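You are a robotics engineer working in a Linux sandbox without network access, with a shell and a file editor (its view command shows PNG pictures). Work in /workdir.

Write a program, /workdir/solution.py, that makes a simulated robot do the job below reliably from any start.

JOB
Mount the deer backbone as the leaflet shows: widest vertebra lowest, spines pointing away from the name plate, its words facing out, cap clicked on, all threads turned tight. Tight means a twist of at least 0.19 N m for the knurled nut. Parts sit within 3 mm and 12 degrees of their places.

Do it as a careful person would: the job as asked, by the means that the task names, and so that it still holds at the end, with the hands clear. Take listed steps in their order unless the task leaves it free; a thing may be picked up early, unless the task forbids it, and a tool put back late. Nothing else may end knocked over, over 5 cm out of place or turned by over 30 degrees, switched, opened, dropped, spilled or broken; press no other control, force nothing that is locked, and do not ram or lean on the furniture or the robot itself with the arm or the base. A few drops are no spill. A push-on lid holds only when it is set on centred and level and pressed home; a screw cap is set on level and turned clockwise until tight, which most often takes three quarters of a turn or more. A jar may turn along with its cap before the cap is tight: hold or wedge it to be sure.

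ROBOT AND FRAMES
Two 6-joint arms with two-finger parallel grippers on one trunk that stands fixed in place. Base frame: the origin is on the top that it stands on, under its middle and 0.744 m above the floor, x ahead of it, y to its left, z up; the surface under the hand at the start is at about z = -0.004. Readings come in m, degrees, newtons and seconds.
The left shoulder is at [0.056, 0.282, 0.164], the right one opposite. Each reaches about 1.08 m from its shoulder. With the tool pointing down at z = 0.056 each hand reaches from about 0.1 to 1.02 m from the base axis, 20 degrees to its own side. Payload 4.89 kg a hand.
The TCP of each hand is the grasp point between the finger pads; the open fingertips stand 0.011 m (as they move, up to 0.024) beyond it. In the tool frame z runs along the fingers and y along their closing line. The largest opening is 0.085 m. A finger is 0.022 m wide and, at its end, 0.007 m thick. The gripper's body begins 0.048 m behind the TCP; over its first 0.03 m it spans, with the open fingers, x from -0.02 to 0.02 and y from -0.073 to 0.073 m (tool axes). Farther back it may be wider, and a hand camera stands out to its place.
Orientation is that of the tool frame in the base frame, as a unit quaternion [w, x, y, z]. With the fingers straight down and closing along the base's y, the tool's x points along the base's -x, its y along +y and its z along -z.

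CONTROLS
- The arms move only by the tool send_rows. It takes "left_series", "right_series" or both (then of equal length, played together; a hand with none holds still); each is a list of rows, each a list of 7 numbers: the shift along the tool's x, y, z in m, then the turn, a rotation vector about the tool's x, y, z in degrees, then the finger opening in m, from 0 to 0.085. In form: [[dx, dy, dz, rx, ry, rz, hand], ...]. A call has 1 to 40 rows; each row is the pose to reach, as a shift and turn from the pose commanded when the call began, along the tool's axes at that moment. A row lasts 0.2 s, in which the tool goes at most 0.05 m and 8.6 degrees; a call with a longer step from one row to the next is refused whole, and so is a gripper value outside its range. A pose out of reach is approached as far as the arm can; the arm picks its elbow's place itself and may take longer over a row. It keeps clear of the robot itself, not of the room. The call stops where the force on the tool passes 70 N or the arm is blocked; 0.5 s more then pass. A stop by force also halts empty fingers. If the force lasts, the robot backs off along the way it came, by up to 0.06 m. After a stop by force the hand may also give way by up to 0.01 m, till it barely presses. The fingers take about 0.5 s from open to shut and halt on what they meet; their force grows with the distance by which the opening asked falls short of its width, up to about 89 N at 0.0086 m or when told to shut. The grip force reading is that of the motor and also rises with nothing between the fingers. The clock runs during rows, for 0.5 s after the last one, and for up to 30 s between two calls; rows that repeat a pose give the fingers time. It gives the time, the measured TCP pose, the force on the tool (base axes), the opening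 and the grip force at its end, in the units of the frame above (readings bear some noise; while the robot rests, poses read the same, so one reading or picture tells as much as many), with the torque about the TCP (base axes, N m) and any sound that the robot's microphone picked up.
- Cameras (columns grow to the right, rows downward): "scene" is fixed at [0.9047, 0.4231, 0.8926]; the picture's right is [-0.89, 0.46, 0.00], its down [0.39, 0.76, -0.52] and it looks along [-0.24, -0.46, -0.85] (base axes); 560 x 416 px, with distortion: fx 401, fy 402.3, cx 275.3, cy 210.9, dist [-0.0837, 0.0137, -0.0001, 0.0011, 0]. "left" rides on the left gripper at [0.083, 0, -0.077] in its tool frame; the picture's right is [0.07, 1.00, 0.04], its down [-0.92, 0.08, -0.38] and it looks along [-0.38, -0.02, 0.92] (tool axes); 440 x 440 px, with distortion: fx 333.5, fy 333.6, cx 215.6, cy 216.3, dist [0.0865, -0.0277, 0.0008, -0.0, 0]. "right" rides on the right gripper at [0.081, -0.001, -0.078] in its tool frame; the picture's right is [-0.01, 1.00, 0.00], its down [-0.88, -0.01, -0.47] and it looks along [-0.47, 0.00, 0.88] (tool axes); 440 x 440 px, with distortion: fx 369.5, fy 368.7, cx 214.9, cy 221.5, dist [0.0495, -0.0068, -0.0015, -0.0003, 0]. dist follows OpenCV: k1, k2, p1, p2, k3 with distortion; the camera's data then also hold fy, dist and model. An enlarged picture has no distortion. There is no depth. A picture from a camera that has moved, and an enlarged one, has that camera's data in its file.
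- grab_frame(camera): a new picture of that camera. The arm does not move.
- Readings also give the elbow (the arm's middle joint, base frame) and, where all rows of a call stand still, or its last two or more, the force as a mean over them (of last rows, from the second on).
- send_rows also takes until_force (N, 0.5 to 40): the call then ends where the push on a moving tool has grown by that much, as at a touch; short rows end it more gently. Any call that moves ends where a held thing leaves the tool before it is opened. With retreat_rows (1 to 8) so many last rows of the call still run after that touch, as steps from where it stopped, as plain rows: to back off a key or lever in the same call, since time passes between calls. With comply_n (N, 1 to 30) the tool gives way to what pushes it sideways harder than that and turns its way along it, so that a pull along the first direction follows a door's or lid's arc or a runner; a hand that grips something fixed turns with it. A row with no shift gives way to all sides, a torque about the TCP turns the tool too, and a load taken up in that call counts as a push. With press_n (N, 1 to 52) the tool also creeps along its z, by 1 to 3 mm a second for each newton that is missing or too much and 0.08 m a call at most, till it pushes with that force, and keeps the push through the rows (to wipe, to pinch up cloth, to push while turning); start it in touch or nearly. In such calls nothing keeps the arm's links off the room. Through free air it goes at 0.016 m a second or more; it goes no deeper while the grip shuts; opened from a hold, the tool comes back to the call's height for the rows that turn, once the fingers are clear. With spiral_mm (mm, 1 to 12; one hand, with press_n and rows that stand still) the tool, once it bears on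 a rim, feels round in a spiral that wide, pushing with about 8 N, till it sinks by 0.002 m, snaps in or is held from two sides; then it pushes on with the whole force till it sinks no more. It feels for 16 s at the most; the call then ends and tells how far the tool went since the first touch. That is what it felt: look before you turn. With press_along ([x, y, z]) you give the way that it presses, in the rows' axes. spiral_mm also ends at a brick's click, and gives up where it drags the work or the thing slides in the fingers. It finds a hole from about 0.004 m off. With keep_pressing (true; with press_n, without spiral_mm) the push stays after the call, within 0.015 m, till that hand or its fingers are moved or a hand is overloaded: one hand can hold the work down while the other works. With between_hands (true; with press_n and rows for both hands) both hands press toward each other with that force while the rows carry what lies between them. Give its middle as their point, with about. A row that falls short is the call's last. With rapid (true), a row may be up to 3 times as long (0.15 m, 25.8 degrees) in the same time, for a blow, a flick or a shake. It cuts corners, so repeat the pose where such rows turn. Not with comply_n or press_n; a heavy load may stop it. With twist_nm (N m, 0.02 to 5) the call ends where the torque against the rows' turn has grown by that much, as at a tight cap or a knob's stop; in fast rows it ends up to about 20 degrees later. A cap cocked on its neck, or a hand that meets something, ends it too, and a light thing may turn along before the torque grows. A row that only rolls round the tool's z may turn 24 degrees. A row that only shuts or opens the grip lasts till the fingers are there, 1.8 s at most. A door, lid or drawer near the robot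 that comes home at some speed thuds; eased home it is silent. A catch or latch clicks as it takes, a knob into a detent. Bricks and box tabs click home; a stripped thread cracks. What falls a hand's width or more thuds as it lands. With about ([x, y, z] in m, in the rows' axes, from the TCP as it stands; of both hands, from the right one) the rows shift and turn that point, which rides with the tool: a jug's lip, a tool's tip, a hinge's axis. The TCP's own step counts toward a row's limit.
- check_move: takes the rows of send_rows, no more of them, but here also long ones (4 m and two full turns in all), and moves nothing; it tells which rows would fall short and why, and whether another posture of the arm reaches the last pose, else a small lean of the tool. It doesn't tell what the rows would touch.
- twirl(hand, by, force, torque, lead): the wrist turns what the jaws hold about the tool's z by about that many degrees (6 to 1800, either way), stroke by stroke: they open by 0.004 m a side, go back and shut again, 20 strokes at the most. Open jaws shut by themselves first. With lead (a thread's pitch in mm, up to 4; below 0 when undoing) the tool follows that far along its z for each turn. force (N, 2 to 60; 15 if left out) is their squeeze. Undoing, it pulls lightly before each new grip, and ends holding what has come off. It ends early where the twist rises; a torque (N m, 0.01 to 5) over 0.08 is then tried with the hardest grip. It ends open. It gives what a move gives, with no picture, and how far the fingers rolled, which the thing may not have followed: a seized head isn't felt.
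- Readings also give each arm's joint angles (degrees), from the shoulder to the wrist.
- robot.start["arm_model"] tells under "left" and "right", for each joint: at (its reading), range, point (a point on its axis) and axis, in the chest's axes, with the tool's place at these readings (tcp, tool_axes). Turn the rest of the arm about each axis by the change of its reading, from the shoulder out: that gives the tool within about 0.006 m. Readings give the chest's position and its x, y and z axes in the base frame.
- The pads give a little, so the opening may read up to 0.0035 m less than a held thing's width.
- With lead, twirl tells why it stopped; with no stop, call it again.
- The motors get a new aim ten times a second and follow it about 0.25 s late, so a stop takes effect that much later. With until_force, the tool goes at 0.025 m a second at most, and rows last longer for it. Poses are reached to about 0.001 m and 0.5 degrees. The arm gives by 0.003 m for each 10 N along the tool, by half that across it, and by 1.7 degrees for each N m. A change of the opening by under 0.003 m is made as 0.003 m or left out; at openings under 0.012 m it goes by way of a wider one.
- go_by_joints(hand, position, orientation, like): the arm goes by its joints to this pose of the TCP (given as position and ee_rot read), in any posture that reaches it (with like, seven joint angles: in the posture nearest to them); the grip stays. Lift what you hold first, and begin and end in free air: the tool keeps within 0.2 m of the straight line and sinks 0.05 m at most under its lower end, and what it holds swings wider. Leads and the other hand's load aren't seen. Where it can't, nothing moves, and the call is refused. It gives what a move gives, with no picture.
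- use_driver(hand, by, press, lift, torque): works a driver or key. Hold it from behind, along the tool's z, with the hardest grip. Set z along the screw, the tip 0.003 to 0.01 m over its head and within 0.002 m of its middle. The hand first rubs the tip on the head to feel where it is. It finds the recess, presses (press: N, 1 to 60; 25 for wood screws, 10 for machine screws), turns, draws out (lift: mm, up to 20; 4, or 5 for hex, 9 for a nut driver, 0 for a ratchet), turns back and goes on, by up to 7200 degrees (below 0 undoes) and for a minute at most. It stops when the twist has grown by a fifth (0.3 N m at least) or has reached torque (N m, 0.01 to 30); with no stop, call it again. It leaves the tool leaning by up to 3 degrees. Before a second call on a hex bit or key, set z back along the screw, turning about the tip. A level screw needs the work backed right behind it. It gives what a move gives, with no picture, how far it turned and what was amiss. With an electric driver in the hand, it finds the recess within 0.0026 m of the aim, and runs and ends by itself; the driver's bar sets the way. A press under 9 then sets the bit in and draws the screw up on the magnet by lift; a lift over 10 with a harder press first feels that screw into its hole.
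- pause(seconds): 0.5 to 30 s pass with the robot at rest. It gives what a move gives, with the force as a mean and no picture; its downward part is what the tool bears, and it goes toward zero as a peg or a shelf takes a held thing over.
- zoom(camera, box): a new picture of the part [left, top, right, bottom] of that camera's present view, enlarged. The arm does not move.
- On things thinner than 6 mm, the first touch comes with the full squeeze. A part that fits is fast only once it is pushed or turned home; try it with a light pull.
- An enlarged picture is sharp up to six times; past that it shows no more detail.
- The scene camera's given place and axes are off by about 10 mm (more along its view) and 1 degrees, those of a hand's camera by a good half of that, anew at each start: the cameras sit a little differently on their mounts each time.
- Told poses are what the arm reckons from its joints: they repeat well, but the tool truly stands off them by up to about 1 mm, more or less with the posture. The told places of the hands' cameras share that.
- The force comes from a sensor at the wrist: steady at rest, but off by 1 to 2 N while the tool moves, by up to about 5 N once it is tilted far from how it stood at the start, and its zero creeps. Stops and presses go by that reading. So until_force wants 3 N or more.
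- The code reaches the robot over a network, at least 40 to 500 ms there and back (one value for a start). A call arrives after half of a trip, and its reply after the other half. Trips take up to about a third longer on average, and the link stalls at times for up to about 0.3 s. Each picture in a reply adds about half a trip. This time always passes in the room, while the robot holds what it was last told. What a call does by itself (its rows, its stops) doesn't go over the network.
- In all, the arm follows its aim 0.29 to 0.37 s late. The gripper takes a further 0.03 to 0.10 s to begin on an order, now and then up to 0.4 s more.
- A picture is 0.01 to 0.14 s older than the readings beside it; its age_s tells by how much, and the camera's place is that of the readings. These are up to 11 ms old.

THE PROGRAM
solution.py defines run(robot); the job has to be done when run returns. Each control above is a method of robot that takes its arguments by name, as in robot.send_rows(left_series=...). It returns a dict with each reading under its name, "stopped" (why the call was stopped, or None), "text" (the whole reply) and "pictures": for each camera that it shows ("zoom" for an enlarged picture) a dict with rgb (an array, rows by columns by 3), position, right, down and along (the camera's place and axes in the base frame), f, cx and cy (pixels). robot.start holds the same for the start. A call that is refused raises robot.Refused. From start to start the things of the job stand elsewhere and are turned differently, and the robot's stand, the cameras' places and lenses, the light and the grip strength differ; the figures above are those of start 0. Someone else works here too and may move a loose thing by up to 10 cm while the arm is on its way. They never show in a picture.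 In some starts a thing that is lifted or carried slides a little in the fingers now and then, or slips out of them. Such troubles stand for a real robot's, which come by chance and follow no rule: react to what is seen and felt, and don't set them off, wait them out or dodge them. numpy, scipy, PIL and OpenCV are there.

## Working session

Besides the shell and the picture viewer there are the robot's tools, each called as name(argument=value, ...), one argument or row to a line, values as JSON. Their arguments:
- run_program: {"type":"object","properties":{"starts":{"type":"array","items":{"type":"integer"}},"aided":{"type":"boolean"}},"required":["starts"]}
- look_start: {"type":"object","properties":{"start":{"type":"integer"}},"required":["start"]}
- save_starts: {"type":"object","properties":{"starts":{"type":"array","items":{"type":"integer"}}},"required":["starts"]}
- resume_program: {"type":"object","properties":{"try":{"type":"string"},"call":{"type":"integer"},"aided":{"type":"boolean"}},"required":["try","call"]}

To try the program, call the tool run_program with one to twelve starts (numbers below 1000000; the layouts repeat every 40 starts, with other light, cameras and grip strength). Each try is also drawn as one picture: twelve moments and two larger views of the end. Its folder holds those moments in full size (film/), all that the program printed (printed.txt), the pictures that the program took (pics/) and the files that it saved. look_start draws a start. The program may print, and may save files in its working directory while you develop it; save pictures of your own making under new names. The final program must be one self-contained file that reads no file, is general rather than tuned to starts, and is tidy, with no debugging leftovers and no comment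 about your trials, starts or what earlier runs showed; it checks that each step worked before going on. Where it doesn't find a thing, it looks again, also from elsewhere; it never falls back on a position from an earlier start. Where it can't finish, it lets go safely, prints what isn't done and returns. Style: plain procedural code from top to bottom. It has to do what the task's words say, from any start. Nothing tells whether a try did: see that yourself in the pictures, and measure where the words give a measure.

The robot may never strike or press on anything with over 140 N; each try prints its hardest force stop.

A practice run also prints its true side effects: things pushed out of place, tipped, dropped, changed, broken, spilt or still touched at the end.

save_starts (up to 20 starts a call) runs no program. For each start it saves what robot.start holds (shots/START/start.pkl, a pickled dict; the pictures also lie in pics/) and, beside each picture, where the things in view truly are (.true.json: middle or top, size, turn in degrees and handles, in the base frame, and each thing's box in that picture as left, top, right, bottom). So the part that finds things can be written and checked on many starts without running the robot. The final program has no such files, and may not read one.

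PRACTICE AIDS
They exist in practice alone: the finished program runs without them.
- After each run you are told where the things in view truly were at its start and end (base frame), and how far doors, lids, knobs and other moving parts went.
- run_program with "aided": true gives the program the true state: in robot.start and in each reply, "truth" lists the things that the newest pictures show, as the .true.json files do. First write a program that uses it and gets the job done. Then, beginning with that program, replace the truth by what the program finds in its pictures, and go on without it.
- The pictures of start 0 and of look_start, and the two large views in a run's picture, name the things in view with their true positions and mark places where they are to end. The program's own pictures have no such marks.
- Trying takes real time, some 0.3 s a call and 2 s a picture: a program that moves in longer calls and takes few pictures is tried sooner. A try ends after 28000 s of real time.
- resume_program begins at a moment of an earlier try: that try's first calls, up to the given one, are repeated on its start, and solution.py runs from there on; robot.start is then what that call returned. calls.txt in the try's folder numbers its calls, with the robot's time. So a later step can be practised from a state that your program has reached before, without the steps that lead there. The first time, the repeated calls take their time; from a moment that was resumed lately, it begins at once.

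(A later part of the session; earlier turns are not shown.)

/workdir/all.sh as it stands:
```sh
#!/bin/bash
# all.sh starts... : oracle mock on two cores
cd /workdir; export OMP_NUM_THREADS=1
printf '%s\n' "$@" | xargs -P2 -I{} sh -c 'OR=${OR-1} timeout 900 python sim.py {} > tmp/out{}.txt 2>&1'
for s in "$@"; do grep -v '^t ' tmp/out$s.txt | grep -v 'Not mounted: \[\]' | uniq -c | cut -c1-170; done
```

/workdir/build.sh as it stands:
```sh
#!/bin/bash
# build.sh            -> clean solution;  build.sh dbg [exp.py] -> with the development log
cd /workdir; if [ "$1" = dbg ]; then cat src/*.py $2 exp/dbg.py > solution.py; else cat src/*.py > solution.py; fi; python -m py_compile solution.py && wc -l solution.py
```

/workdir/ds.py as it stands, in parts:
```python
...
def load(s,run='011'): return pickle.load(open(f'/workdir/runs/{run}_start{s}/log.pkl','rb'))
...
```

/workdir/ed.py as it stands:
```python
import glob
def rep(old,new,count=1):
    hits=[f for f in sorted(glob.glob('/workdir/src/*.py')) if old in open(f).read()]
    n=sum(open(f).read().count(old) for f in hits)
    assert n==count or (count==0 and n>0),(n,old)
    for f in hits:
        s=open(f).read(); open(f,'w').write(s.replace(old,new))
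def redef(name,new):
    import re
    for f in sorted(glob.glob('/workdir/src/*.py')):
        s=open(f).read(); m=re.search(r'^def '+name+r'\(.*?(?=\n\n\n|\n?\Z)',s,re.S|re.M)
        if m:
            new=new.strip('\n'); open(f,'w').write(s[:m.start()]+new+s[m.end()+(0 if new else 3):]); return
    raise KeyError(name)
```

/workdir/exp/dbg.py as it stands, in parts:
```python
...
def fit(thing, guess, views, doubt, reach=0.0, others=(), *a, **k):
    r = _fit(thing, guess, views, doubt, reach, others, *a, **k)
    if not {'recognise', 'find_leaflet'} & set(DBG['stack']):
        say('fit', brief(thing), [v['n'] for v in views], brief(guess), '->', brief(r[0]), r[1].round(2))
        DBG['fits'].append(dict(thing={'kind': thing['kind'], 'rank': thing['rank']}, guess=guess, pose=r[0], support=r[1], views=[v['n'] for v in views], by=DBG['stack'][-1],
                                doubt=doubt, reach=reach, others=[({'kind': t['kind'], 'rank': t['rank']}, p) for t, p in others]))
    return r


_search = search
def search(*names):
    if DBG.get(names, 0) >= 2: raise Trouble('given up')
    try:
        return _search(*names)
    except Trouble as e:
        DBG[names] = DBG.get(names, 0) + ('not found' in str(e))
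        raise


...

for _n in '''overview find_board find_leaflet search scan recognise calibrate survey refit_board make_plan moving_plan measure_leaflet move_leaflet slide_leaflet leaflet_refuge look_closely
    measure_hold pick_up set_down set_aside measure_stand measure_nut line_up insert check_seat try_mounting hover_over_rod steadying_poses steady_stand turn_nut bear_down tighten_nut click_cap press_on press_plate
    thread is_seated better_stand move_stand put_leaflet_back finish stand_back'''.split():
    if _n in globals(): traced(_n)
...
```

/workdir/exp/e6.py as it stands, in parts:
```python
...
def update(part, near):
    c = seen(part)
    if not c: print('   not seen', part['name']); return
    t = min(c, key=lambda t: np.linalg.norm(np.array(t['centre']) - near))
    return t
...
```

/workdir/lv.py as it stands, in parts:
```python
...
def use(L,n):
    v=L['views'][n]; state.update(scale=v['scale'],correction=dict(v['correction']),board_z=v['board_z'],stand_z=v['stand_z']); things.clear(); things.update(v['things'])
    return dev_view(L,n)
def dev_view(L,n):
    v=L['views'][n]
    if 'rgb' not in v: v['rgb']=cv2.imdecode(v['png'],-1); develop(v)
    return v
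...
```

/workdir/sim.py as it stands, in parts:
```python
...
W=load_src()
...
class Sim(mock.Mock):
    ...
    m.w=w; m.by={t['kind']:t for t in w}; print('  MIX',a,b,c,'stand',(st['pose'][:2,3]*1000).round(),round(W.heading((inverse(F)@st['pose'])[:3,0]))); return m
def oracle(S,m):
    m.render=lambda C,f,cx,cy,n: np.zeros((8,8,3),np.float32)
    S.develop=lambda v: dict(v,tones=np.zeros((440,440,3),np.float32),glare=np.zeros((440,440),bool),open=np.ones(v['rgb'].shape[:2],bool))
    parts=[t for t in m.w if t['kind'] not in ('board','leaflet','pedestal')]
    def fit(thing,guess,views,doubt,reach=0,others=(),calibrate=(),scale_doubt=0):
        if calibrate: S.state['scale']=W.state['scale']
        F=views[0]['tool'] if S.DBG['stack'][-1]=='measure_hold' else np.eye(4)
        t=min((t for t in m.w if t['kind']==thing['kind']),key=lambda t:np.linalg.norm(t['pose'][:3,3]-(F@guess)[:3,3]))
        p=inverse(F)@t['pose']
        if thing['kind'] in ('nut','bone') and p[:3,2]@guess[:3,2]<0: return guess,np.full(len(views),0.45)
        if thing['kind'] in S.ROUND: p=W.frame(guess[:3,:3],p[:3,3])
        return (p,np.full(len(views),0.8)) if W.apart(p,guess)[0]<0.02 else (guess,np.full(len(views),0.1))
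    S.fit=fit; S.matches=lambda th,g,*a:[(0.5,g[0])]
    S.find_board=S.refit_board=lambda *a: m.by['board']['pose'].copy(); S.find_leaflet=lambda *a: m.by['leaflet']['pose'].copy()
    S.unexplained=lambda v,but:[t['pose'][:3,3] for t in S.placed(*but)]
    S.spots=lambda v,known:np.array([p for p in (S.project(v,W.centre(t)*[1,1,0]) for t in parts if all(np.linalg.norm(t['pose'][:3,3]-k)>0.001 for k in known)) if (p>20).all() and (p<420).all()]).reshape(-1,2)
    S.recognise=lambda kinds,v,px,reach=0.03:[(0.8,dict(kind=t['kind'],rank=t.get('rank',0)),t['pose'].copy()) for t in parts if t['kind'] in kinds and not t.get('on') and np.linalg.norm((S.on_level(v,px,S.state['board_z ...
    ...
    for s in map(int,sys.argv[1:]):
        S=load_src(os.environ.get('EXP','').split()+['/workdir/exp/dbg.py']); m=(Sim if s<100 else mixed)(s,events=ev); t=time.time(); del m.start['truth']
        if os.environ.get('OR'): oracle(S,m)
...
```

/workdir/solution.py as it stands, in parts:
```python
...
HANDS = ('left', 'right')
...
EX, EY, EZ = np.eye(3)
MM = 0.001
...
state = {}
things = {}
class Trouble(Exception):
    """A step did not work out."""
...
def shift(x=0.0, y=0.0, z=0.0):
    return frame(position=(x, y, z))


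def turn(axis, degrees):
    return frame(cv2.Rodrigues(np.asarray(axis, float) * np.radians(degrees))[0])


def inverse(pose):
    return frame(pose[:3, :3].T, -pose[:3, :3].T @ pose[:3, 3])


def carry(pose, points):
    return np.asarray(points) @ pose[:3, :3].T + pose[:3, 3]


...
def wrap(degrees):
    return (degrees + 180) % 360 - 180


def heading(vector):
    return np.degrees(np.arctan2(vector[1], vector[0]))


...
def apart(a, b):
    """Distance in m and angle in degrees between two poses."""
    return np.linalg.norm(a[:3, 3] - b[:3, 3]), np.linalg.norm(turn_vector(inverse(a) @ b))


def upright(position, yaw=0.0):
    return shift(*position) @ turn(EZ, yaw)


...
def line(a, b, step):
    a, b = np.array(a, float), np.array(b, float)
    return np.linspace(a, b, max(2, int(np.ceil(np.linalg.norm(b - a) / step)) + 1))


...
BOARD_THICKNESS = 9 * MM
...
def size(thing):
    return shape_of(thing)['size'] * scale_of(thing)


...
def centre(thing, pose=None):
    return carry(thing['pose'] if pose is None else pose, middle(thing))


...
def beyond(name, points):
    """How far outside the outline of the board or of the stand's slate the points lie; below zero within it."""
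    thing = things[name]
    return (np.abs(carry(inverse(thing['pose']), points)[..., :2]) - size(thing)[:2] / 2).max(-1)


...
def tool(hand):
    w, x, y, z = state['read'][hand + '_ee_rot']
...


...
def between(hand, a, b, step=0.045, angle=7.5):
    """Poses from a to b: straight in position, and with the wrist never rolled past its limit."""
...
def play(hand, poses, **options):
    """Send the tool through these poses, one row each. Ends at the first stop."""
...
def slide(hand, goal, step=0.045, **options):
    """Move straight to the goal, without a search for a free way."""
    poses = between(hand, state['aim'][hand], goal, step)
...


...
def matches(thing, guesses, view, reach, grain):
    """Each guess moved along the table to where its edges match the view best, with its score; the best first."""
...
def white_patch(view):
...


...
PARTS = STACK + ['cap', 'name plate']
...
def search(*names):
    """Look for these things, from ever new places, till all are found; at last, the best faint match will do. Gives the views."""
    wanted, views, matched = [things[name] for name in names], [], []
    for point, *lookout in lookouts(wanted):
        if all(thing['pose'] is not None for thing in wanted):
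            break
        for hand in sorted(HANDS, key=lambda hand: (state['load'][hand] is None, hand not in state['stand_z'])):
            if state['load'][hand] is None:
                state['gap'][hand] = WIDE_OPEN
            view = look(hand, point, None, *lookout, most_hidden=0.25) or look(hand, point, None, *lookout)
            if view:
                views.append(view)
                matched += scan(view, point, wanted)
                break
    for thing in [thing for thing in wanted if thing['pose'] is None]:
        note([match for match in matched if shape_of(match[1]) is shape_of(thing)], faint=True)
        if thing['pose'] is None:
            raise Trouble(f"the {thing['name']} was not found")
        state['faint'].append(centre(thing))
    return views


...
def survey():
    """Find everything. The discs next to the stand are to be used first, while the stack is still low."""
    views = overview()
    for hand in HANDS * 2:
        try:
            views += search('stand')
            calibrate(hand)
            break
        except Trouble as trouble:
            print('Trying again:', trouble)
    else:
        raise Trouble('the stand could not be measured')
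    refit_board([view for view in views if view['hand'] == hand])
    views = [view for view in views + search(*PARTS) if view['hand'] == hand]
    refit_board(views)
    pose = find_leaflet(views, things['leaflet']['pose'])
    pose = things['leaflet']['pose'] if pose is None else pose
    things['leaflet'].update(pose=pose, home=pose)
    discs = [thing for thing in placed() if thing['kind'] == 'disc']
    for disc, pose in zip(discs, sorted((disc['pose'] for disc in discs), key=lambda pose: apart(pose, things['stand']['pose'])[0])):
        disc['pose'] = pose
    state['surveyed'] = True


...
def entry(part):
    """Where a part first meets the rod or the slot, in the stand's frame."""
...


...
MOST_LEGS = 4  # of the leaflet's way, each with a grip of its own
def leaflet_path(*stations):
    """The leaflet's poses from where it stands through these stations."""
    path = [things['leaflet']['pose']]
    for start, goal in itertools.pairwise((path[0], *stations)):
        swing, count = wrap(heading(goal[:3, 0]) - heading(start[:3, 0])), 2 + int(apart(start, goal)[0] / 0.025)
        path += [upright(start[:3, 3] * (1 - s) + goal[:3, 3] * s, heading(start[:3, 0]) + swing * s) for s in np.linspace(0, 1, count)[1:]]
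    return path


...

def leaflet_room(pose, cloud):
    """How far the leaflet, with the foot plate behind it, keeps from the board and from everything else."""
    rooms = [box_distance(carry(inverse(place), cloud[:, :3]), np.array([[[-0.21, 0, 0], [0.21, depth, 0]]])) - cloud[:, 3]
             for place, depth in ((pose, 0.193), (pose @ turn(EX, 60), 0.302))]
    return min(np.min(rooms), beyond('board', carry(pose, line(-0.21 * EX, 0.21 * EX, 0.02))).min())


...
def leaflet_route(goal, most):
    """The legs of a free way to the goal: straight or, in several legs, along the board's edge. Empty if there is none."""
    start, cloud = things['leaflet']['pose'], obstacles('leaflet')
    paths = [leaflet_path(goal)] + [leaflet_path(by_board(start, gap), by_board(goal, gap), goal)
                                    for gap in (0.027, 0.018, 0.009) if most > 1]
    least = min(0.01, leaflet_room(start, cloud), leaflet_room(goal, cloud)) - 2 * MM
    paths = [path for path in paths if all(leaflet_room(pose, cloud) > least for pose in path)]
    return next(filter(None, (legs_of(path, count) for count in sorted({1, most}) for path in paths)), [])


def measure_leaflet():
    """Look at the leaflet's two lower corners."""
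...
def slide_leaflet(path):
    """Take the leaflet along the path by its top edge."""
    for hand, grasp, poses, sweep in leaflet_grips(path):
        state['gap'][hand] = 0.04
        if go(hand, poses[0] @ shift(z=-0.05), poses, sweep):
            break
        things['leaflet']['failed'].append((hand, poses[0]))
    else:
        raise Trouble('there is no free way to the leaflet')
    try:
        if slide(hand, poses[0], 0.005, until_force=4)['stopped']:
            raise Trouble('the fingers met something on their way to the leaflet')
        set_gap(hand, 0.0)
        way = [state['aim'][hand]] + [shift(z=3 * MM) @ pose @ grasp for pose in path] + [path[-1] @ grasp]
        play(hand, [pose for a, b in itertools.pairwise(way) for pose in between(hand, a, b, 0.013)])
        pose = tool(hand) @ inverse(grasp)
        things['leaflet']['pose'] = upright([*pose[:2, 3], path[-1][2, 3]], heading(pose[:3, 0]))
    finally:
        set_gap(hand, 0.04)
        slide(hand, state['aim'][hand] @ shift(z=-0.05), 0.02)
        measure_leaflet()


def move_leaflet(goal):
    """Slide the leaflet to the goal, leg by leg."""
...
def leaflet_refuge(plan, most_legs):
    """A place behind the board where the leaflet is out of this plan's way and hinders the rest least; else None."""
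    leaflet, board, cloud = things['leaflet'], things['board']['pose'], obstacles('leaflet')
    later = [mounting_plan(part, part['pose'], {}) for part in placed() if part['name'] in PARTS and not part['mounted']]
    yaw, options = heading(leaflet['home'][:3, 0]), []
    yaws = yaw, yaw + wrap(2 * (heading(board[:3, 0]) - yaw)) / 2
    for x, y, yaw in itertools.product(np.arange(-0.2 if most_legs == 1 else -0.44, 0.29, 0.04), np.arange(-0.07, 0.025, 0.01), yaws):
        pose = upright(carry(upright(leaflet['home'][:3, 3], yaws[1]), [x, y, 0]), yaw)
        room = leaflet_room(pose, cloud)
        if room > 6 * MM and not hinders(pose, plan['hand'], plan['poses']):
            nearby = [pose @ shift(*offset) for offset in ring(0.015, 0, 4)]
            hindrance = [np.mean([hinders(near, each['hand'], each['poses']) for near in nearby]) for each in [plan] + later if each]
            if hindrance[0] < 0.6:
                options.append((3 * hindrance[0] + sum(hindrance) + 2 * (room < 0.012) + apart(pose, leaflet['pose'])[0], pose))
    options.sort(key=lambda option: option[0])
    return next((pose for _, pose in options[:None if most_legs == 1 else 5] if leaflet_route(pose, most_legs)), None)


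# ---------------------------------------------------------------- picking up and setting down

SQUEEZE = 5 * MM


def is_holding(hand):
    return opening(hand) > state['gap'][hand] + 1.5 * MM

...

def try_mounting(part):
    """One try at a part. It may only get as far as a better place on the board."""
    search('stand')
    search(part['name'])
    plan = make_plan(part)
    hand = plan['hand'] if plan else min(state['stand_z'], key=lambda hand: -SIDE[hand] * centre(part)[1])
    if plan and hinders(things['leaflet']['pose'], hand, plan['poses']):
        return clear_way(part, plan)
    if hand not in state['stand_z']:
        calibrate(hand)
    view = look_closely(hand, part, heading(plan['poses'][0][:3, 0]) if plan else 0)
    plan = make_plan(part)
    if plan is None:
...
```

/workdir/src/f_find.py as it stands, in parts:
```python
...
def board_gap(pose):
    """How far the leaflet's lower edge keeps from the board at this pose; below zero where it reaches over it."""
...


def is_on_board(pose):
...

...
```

View /workdir/tmp/m.png

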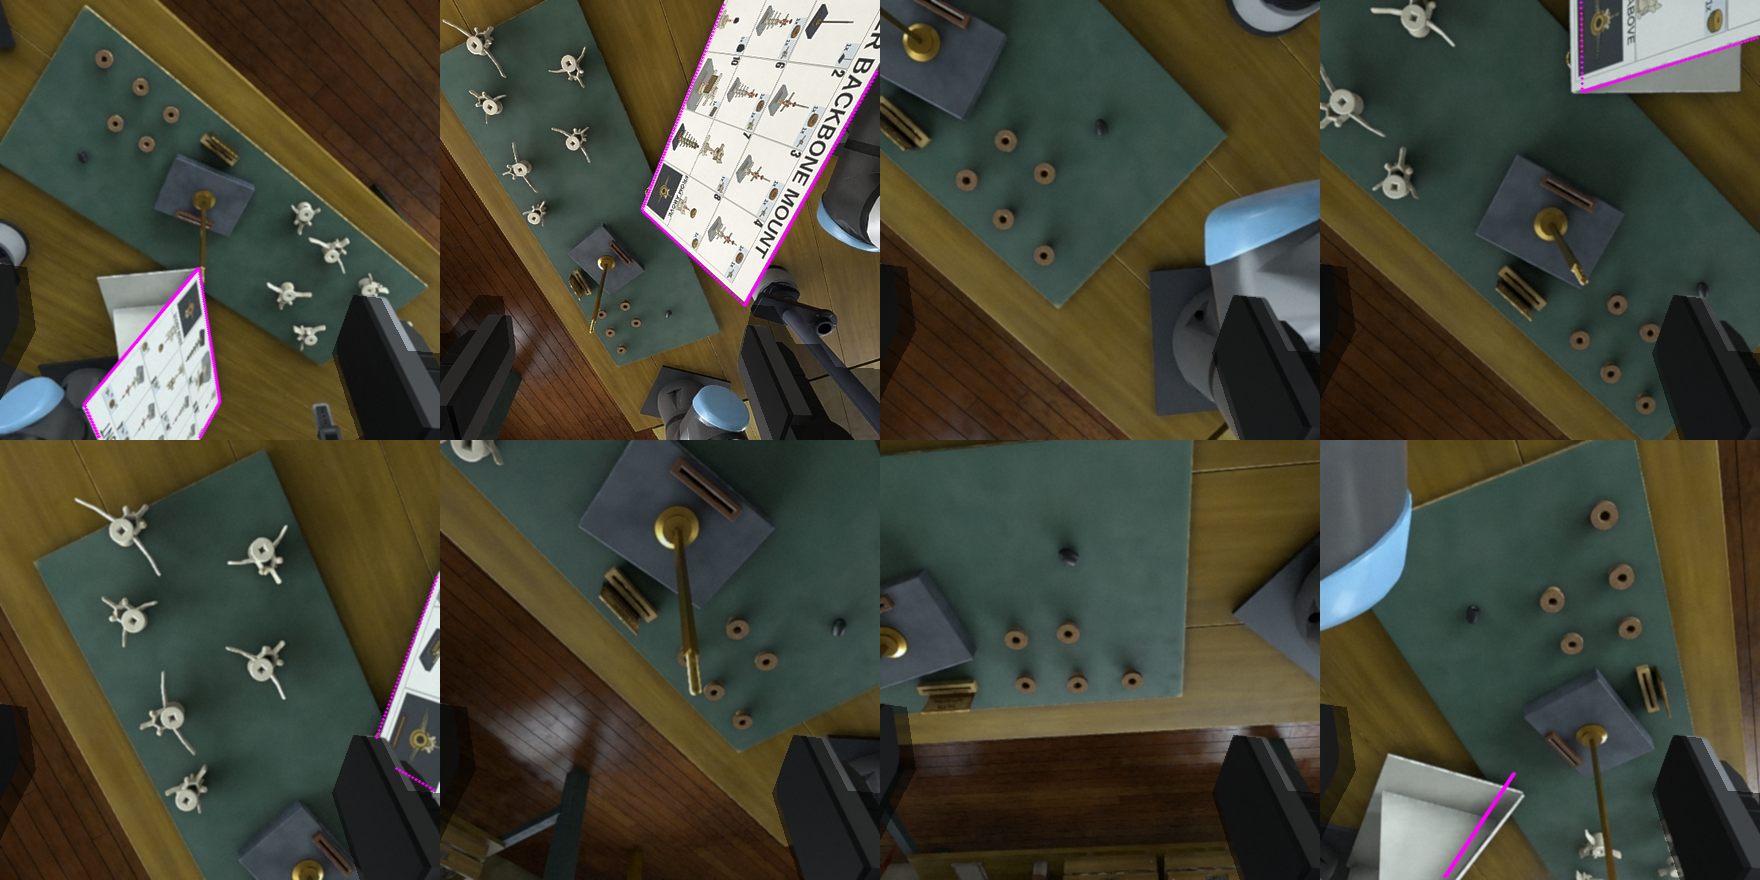

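```bash
cd /workdir && cat > tmp/e1.py <<'EOF'
from ed import *
redef('find_leaflet', '''def on_table(position, yaw):
    return upright([*position[:2], state['board_z'] - BOARD_THICKNESS], yaw)


def levelled(pose):
    return on_table(pose[:3, 3], heading(pose[:3, 0]))


def find_leaflet(views, near=None):
    """The leaflet's pose, from the white in the views; None if it isn't there.

    It faces the board from the robot's side. If it stands askew, with a corner on the board, it is not level.
    """
    leaflet, board, views = things['leaflet'], things['board']['pose'], [white_patch(view) for view in views]
    first, found = near is None, []
    if first:
        near = board @ turn(EZ, 180 * (board[0, 1] > 0)) @ shift(y=size(things['board'])[1] / 2 + 0.06)
    near = near if is_on_board(near) else levelled(near)
    for view, swing in itertools.product(views, (0, 36, -36) if first else (0,)):
        guesses = [near @ shift(x, y + 0.04 * bool(swing)) @ turn(EZ, yaw + swing)
                   for x in np.arange(-0.2, 0.21, 0.04) for y in (-0.04, 0, 0.04) for yaw in range(-16, 17, 4)]
        found += [fit(leaflet, pose, views, (0.03, 0.03, 0, 0, 0, 5), 0.03)
                  for _, pose in matches(leaflet, guesses, view, 0.03, 7 * MM)[:3]]
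    pose, support = max(found, key=lambda entry: entry[1].sum())
    for reach in (0.015, 0, 0) if first and is_on_board(pose) else ():
        pose, support = fit(leaflet, pose, views, (0.02, 0.02, 0.008, 3, 3, 3), reach)
    return pose if support.max() > 0.5 else None
''')
rep('''def search(*names):
    """Look for these''', '''def look_for(*names):
    """Look for these''')
rep('''        if thing['pose'] is None:
            raise Trouble(f"the {thing['name']} was not found")
        state['faint'].append(centre(thing))
    return views
''', '''        thing['missing'] = thing['pose'] is None
        if not thing['missing']:
            state['faint'].append(centre(thing))
    return views


def search(name):
    views = look_for(name)
    if things[name]['pose'] is None:
        raise Trouble(f'the {name} was not found')
    return views
''')
rep("views + search(*PARTS)", "views + look_for(*PARTS)")
rep("update(pose=pose, home=pose)", "update(pose=pose, home=levelled(pose))")
rep('''        path += [upright(start[:3, 3] * (1 - s) + goal[:3, 3] * s, heading(start[:3, 0]) + swing * s) for s in np.linspace(0, 1, count)[1:]]''',
    '''        path += [on_table(start[:3, 3] * (1 - s) + goal[:3, 3] * s, heading(start[:3, 0]) + swing * s) for s in np.linspace(0, 1, count)[1:]]''')
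rep('''def leaflet_room(pose, cloud):
    """How far the leaflet, with the foot plate behind it, keeps from the board and from everything else."""''',
'''def leaflet_room(pose, cloud, overlap=0.0):
    """How far the leaflet, with the foot plate behind it, keeps from everything, and from the board less this overlap."""''')
rep('''    return min(np.min(rooms), beyond('board', carry(pose, line(-0.21 * EX, 0.21 * EX, 0.02))).min())''',
    '''    return min(np.min(rooms), board_gap(pose) + overlap)''')
rep('''    least = min(0.01, leaflet_room(start, cloud), leaflet_room(goal, cloud)) - 2 * MM
    paths = [path for path in paths if all(leaflet_room(pose, cloud) > least for pose in path)]''',
'''    overlap = max((0.012 - board_gap(pose) for pose in (start, goal) if is_on_board(pose)), default=0.0)
    least = min(0.01, leaflet_room(start, cloud, overlap), leaflet_room(goal, cloud, overlap)) - 2 * MM
    paths = [path for path in paths if all(leaflet_room(pose, cloud, overlap) > least for pose in path)]''')
rep('''    """Take the leaflet along the path by its top edge."""
    for hand''', '''    """Take the leaflet along the path by its top edge; over the board, high enough to clear a part."""
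    for hand''')
rep('''        way = [state['aim'][hand]] + [shift(z=3 * MM) @ pose @ grasp for pose in path] + [path[-1] @ grasp]
        play(hand, [pose for a, b in itertools.pairwise(way) for pose in between(hand, a, b, 0.013)])
        pose = tool(hand) @ inverse(grasp)
        things['leaflet']['pose'] = upright([*pose[:2, 3], path[-1][2, 3]], heading(pose[:3, 0]))
''', '''        lift = shift(z=0.03 if any(map(is_on_board, path)) else 3 * MM)
        way = [state['aim'][hand]] + [lift @ pose @ grasp for pose in path]
        if not play(hand, [pose for a, b in itertools.pairwise(way) for pose in between(hand, a, b, 0.013)])['stopped']:
            slide(hand, path[-1] @ grasp, 0.003, until_force=10)
        things['leaflet']['pose'] = levelled(tool(hand) @ inverse(grasp))
''')
rep('''    """One try at a part. It may only get as far as a better place on the board."""
    search('stand')
    search(part['name'])
''', '''    """One try at a part. It may only get as far as a better place on the board."""
    find_work(part)
''')
rep('''    search('stand')
    search(plate['name'])
''', '''    find_work(plate)
''')
rep('''def try_mounting(part):''', '''def find_work(part):
    """Find the stand and the part. A part that was nowhere to be seen may lie under a corner of the leaflet."""
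    search('stand')
    if part.get('missing') and is_on_board(things['leaflet']['pose']):
        uncover_board()
    search(part['name'])


def try_mounting(part):''')
rep('''    return next((pose for _, pose in options[:None if most_legs == 1 else 5] if leaflet_route(pose, most_legs)), None)
''', '''    return next((pose for _, pose in options[:None if most_legs == 1 else 5] if leaflet_route(pose, most_legs)), None)


def uncover_board():
    """Take the leaflet off the board, if there is a way."""
    for most_legs in (1, MOST_LEGS):
        refuge = leaflet_refuge({'hand': HANDS[0], 'poses': []}, most_legs)
        if refuge is not None:
            return move_leaflet(refuge)
''')
redef('put_leaflet_back', '''def is_home(leaflet):
    distance, angle = apart(levelled(leaflet['pose']), leaflet['home'])
    return distance <= 0.02 and angle <= 12


def put_leaflet_back():
    """Slide the leaflet home or, if there is no way, a part of the way."""
    leaflet = things['leaflet']
    measure_leaflet()
    if not is_home(leaflet):
        stops = [leaflet['home'], leaflet['home'] @ shift(y=-0.012)] + leaflet_path(leaflet['home'])[-2:0:-1]
        move_leaflet(next((stop for stop in stops if leaflet_route(stop, MOST_LEGS + 2)), leaflet['home']))
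    leaflet['back'] = is_home(leaflet)
''')
rep('''        swing, count = wrap(heading(goal[:3, 0]) - heading(start[:3, 0])), 2 + int(apart(start, goal)[0] / 0.025)
''', '''        swing = wrap(heading(goal[:3, 0]) - heading(start[:3, 0]))
        count = 2 + int(max(apart(start, goal)[0] / 0.025, abs(swing) / 6))
''')
EOF
PYTHONPATH=. python tmp/e1.py; sed -i "s/find_leaflet search scan/find_leaflet look_for uncover_board scan/" exp/dbg.py; ./build.sh; grep -n "search(" solution.py; python - <<'EOF'
import json
for s in (57,97,137,177):
    print(s,[t['name'][:5] for t in json.load(open(f'/workdir/shots/{s}/pics/000_scene.true.json'))['things']])
EOF
```

```text
2479 solution.py
1452:def search(name):
1498:            views += search('stand')
2007:        search('stand')
2143:    search('stand')
2146:    search(part['name'])
2335:    search('stand')
2357:    search('stand')
57 ['slate', 'loin ', 'cork ', 'loin ', 'cork ', 'loin ', 'cork ', 'loin ', 'cork ', 'loin ', 'cork ', 'loin ', 'knurl', 'acorn', 'backb', 'backb']
97 ['slate', 'loin ', 'cork ', 'loin ', 'cork ', 'loin ', 'cork ', 'loin ', 'cork ', 'loin ', 'cork ', 'loin ', 'name ', 'knurl', 'backb', 'backb']
137 ['slate', 'loin ', 'cork ', 'loin ', 'cork ', 'loin ', 'cork ', 'loin ', 'cork ', 'loin ', 'cork ', 'loin ', 'name ', 'knurl', 'acorn', 'backb']
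177 ['slate', 'loin ', 'cork ', 'loin ', 'cork ', 'loin ', 'cork ', 'loin ', 'cork ', 'loin ', 'cork ', 'loin ', 'name ', 'knurl', 'acorn', 'backb']
```

```bash
cd /workdir && cat > tmp/fl_all.py <<'EOF'
__name__='x'
exec(open('/workdir/lv.py').read())
seen=set()
for d in sorted(glob.glob('/workdir/runs/*/log.pkl'))[::-1][int(sys.argv[1])::2]:
    s=d.split('start')[1].split('/')[0]
    if s in seen: continue
    L=pickle.load(open(d,'rb')); ov=[v['n'] for v in L['views'] if 'overview' in v['tag']]
    if len(ov)<2 or len(L['views'])<len(ov)+1: continue
    seen.add(s)
    homes=[v['things']['leaflet'].get('home') for v in L['views']]; homes=[h for h in homes if h is not None]
    use(L,len(ov)); old=things['leaflet']['pose']
    if old is None or things['board']['pose'] is None: continue
    p=find_leaflet([dev_view(L,n) for n in ov])
    print(d.split('/')[-2],None if p is None else f"vs old {1000*apart(p,old)[0]:.0f} {apart(p,old)[1]:.1f} gap {1000*board_gap(p):.0f}", f"vs home {1000*apart(p,homes[0])[0]:.0f} {apart(p,homes[0])[1]:.1f}" if homes and p is not None else '')
EOF
export OMP_NUM_THREADS=1; (python tmp/fl_all.py 0 > tmp/o0.txt 2>&1 & python tmp/fl_all.py 1 > tmp/o1.txt 2>&1; wait); cat tmp/o0.txt tmp/o1.txt | awk '{n++; if ($4>3 || $7<12 || $2!="vs") print} END {print n, "logs"}'
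```

```text
Traceback (most recent call last):
  File "/workdir/tmp/fl_all.py", line 7, in <module>
    L=pickle.load(open(d,'rb')); ov=[v['n'] for v in L['views'] if 'overview' in v['tag']]
                                                     ~^^^^^^^^^
TypeError: list indices must be integers or slices, not str
044_start76 vs old 9 0.5 gap 36 vs home 6 0.0
94 logs
```

```bash
cd /workdir && python - <<'EOF'
s=open('sim.py').read()
if 'def askew' not in s:
    s=s.replace("def oracle(S,m):\n","""def askew(n,events=()):
    m=Sim(137,events=events); z=W.state['board_z']; rng=np.random.default_rng(n)
    m.by['board']['pose']=upright([0.431,-0.03,z],132)
    x,y,yaw,nx,ny=[(0.253,-0.31,87,0.348,-0.133),(0.262,-0.272,101,0.362,-0.126),(0.233,-0.292,84,0.362,-0.127)][n%3]
    if n>=4003: x,y,yaw=x+rng.normal(0.004,0.006),y+rng.normal(0,0.02),yaw+rng.normal(0,5)
    m.by['leaflet']['pose']=upright([x,y,z-0.009],yaw)@shift(y=-0.0965); m.home=m.by['leaflet']['pose'].copy()
    m.by['nut']['pose'][:2,3]=nx,ny
    return m
def oracle(S,m):
    hidden=lambda t:(np.abs(carry(inverse(m.by['leaflet']['pose']),W.centre(t))-[0,0.0965,0])<[0.21,0.105,0.04]).all()
""")
    s=s.replace("for t in parts if all(np.linalg.norm(t['pose'][:3,3]-k)>0.001","for t in parts if not hidden(t) and all(np.linalg.norm(t['pose'][:3,3]-k)>0.001")
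    s=s.replace("(Sim if s<100 else mixed)","(Sim if s<100 else askew if s>=4000 else mixed)")
    open('sim.py','w').write(s)
EOF
timeout 570 ./all.sh 4000 4001 4002 4003 2>&1 | tail -60
```

```text
      1   SIM released plate from 0.0 up [-0. -0.  1.]
      1 The backbone is mounted.
      1 START 4000 sim time 847 calls 343 ref 0 cpu 71.5 on 14 leaflet [0. 0.]
      1   SIM leaflet at [ 0.17 48.01]
      1   SIM released plate from 0.0 up [-0.  0.  1.]
      1   SIM leaflet at [0.   0.03]
      1 The backbone is mounted.
      1 START 4001 sim time 893 calls 361 ref 0 cpu 72.1 on 14 leaflet [0.   0.03]
      1   SIM leaflet at [ 0.06 44.96]
      1   SIM released plate from 0.0 up [-0. -0.  1.]
      1   SIM leaflet at [0.   0.02]
      1 The backbone is mounted.
      1 START 4002 sim time 973 calls 382 ref 0 cpu 74.8 on 14 leaflet [0.   0.02]
      1   SIM leaflet at [ 0.01 29.18]
      1   SIM released plate from 0.0 up [0. 0. 1.]
      1   SIM leaflet at [0.   0.04]
      1 The backbone is mounted.
      1 START 4003 sim time 908 calls 365 ref 0 cpu 99.1 on 14 leaflet [0.   0.04]
```

```bash
cd /workdir && ls && cp -r src old/src21 && wc -l src/*.py && cat build.sh && ls runs | tail -8
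```

```text
__pycache__
all.sh
build.sh
dev.py
ds.py
ed.py
exp
lg.sh
lv.py
mock.py
mont.py
mx.sh
old
opt.py
pics
res.py
runs
shots
sim.py
slow.sh
solution.py
src
start0
tmp
tq.sh
   104 src/a_base.py
   195 src/b_things.py
   401 src/c_arm.py
   101 src/d_look.py
   177 src/e_fit.py
   276 src/f_find.py
   271 src/g_survey.py
   217 src/h_plan.py
   146 src/i_leaflet.py
   591 src/j_work.py
  2479 total
#!/bin/bash
# build.sh            -> clean solution;  build.sh dbg [exp.py] -> with the development log
cd /workdir; if [ "$1" = dbg ]; then cat src/*.py $2 exp/dbg.py > solution.py; else cat src/*.py > solution.py; fi; python -m py_compile solution.py && wc -l solution.py
044_start78
045_start112
045_start152
045_start39
046_start112
047_start203
047_start226
047_start57
```

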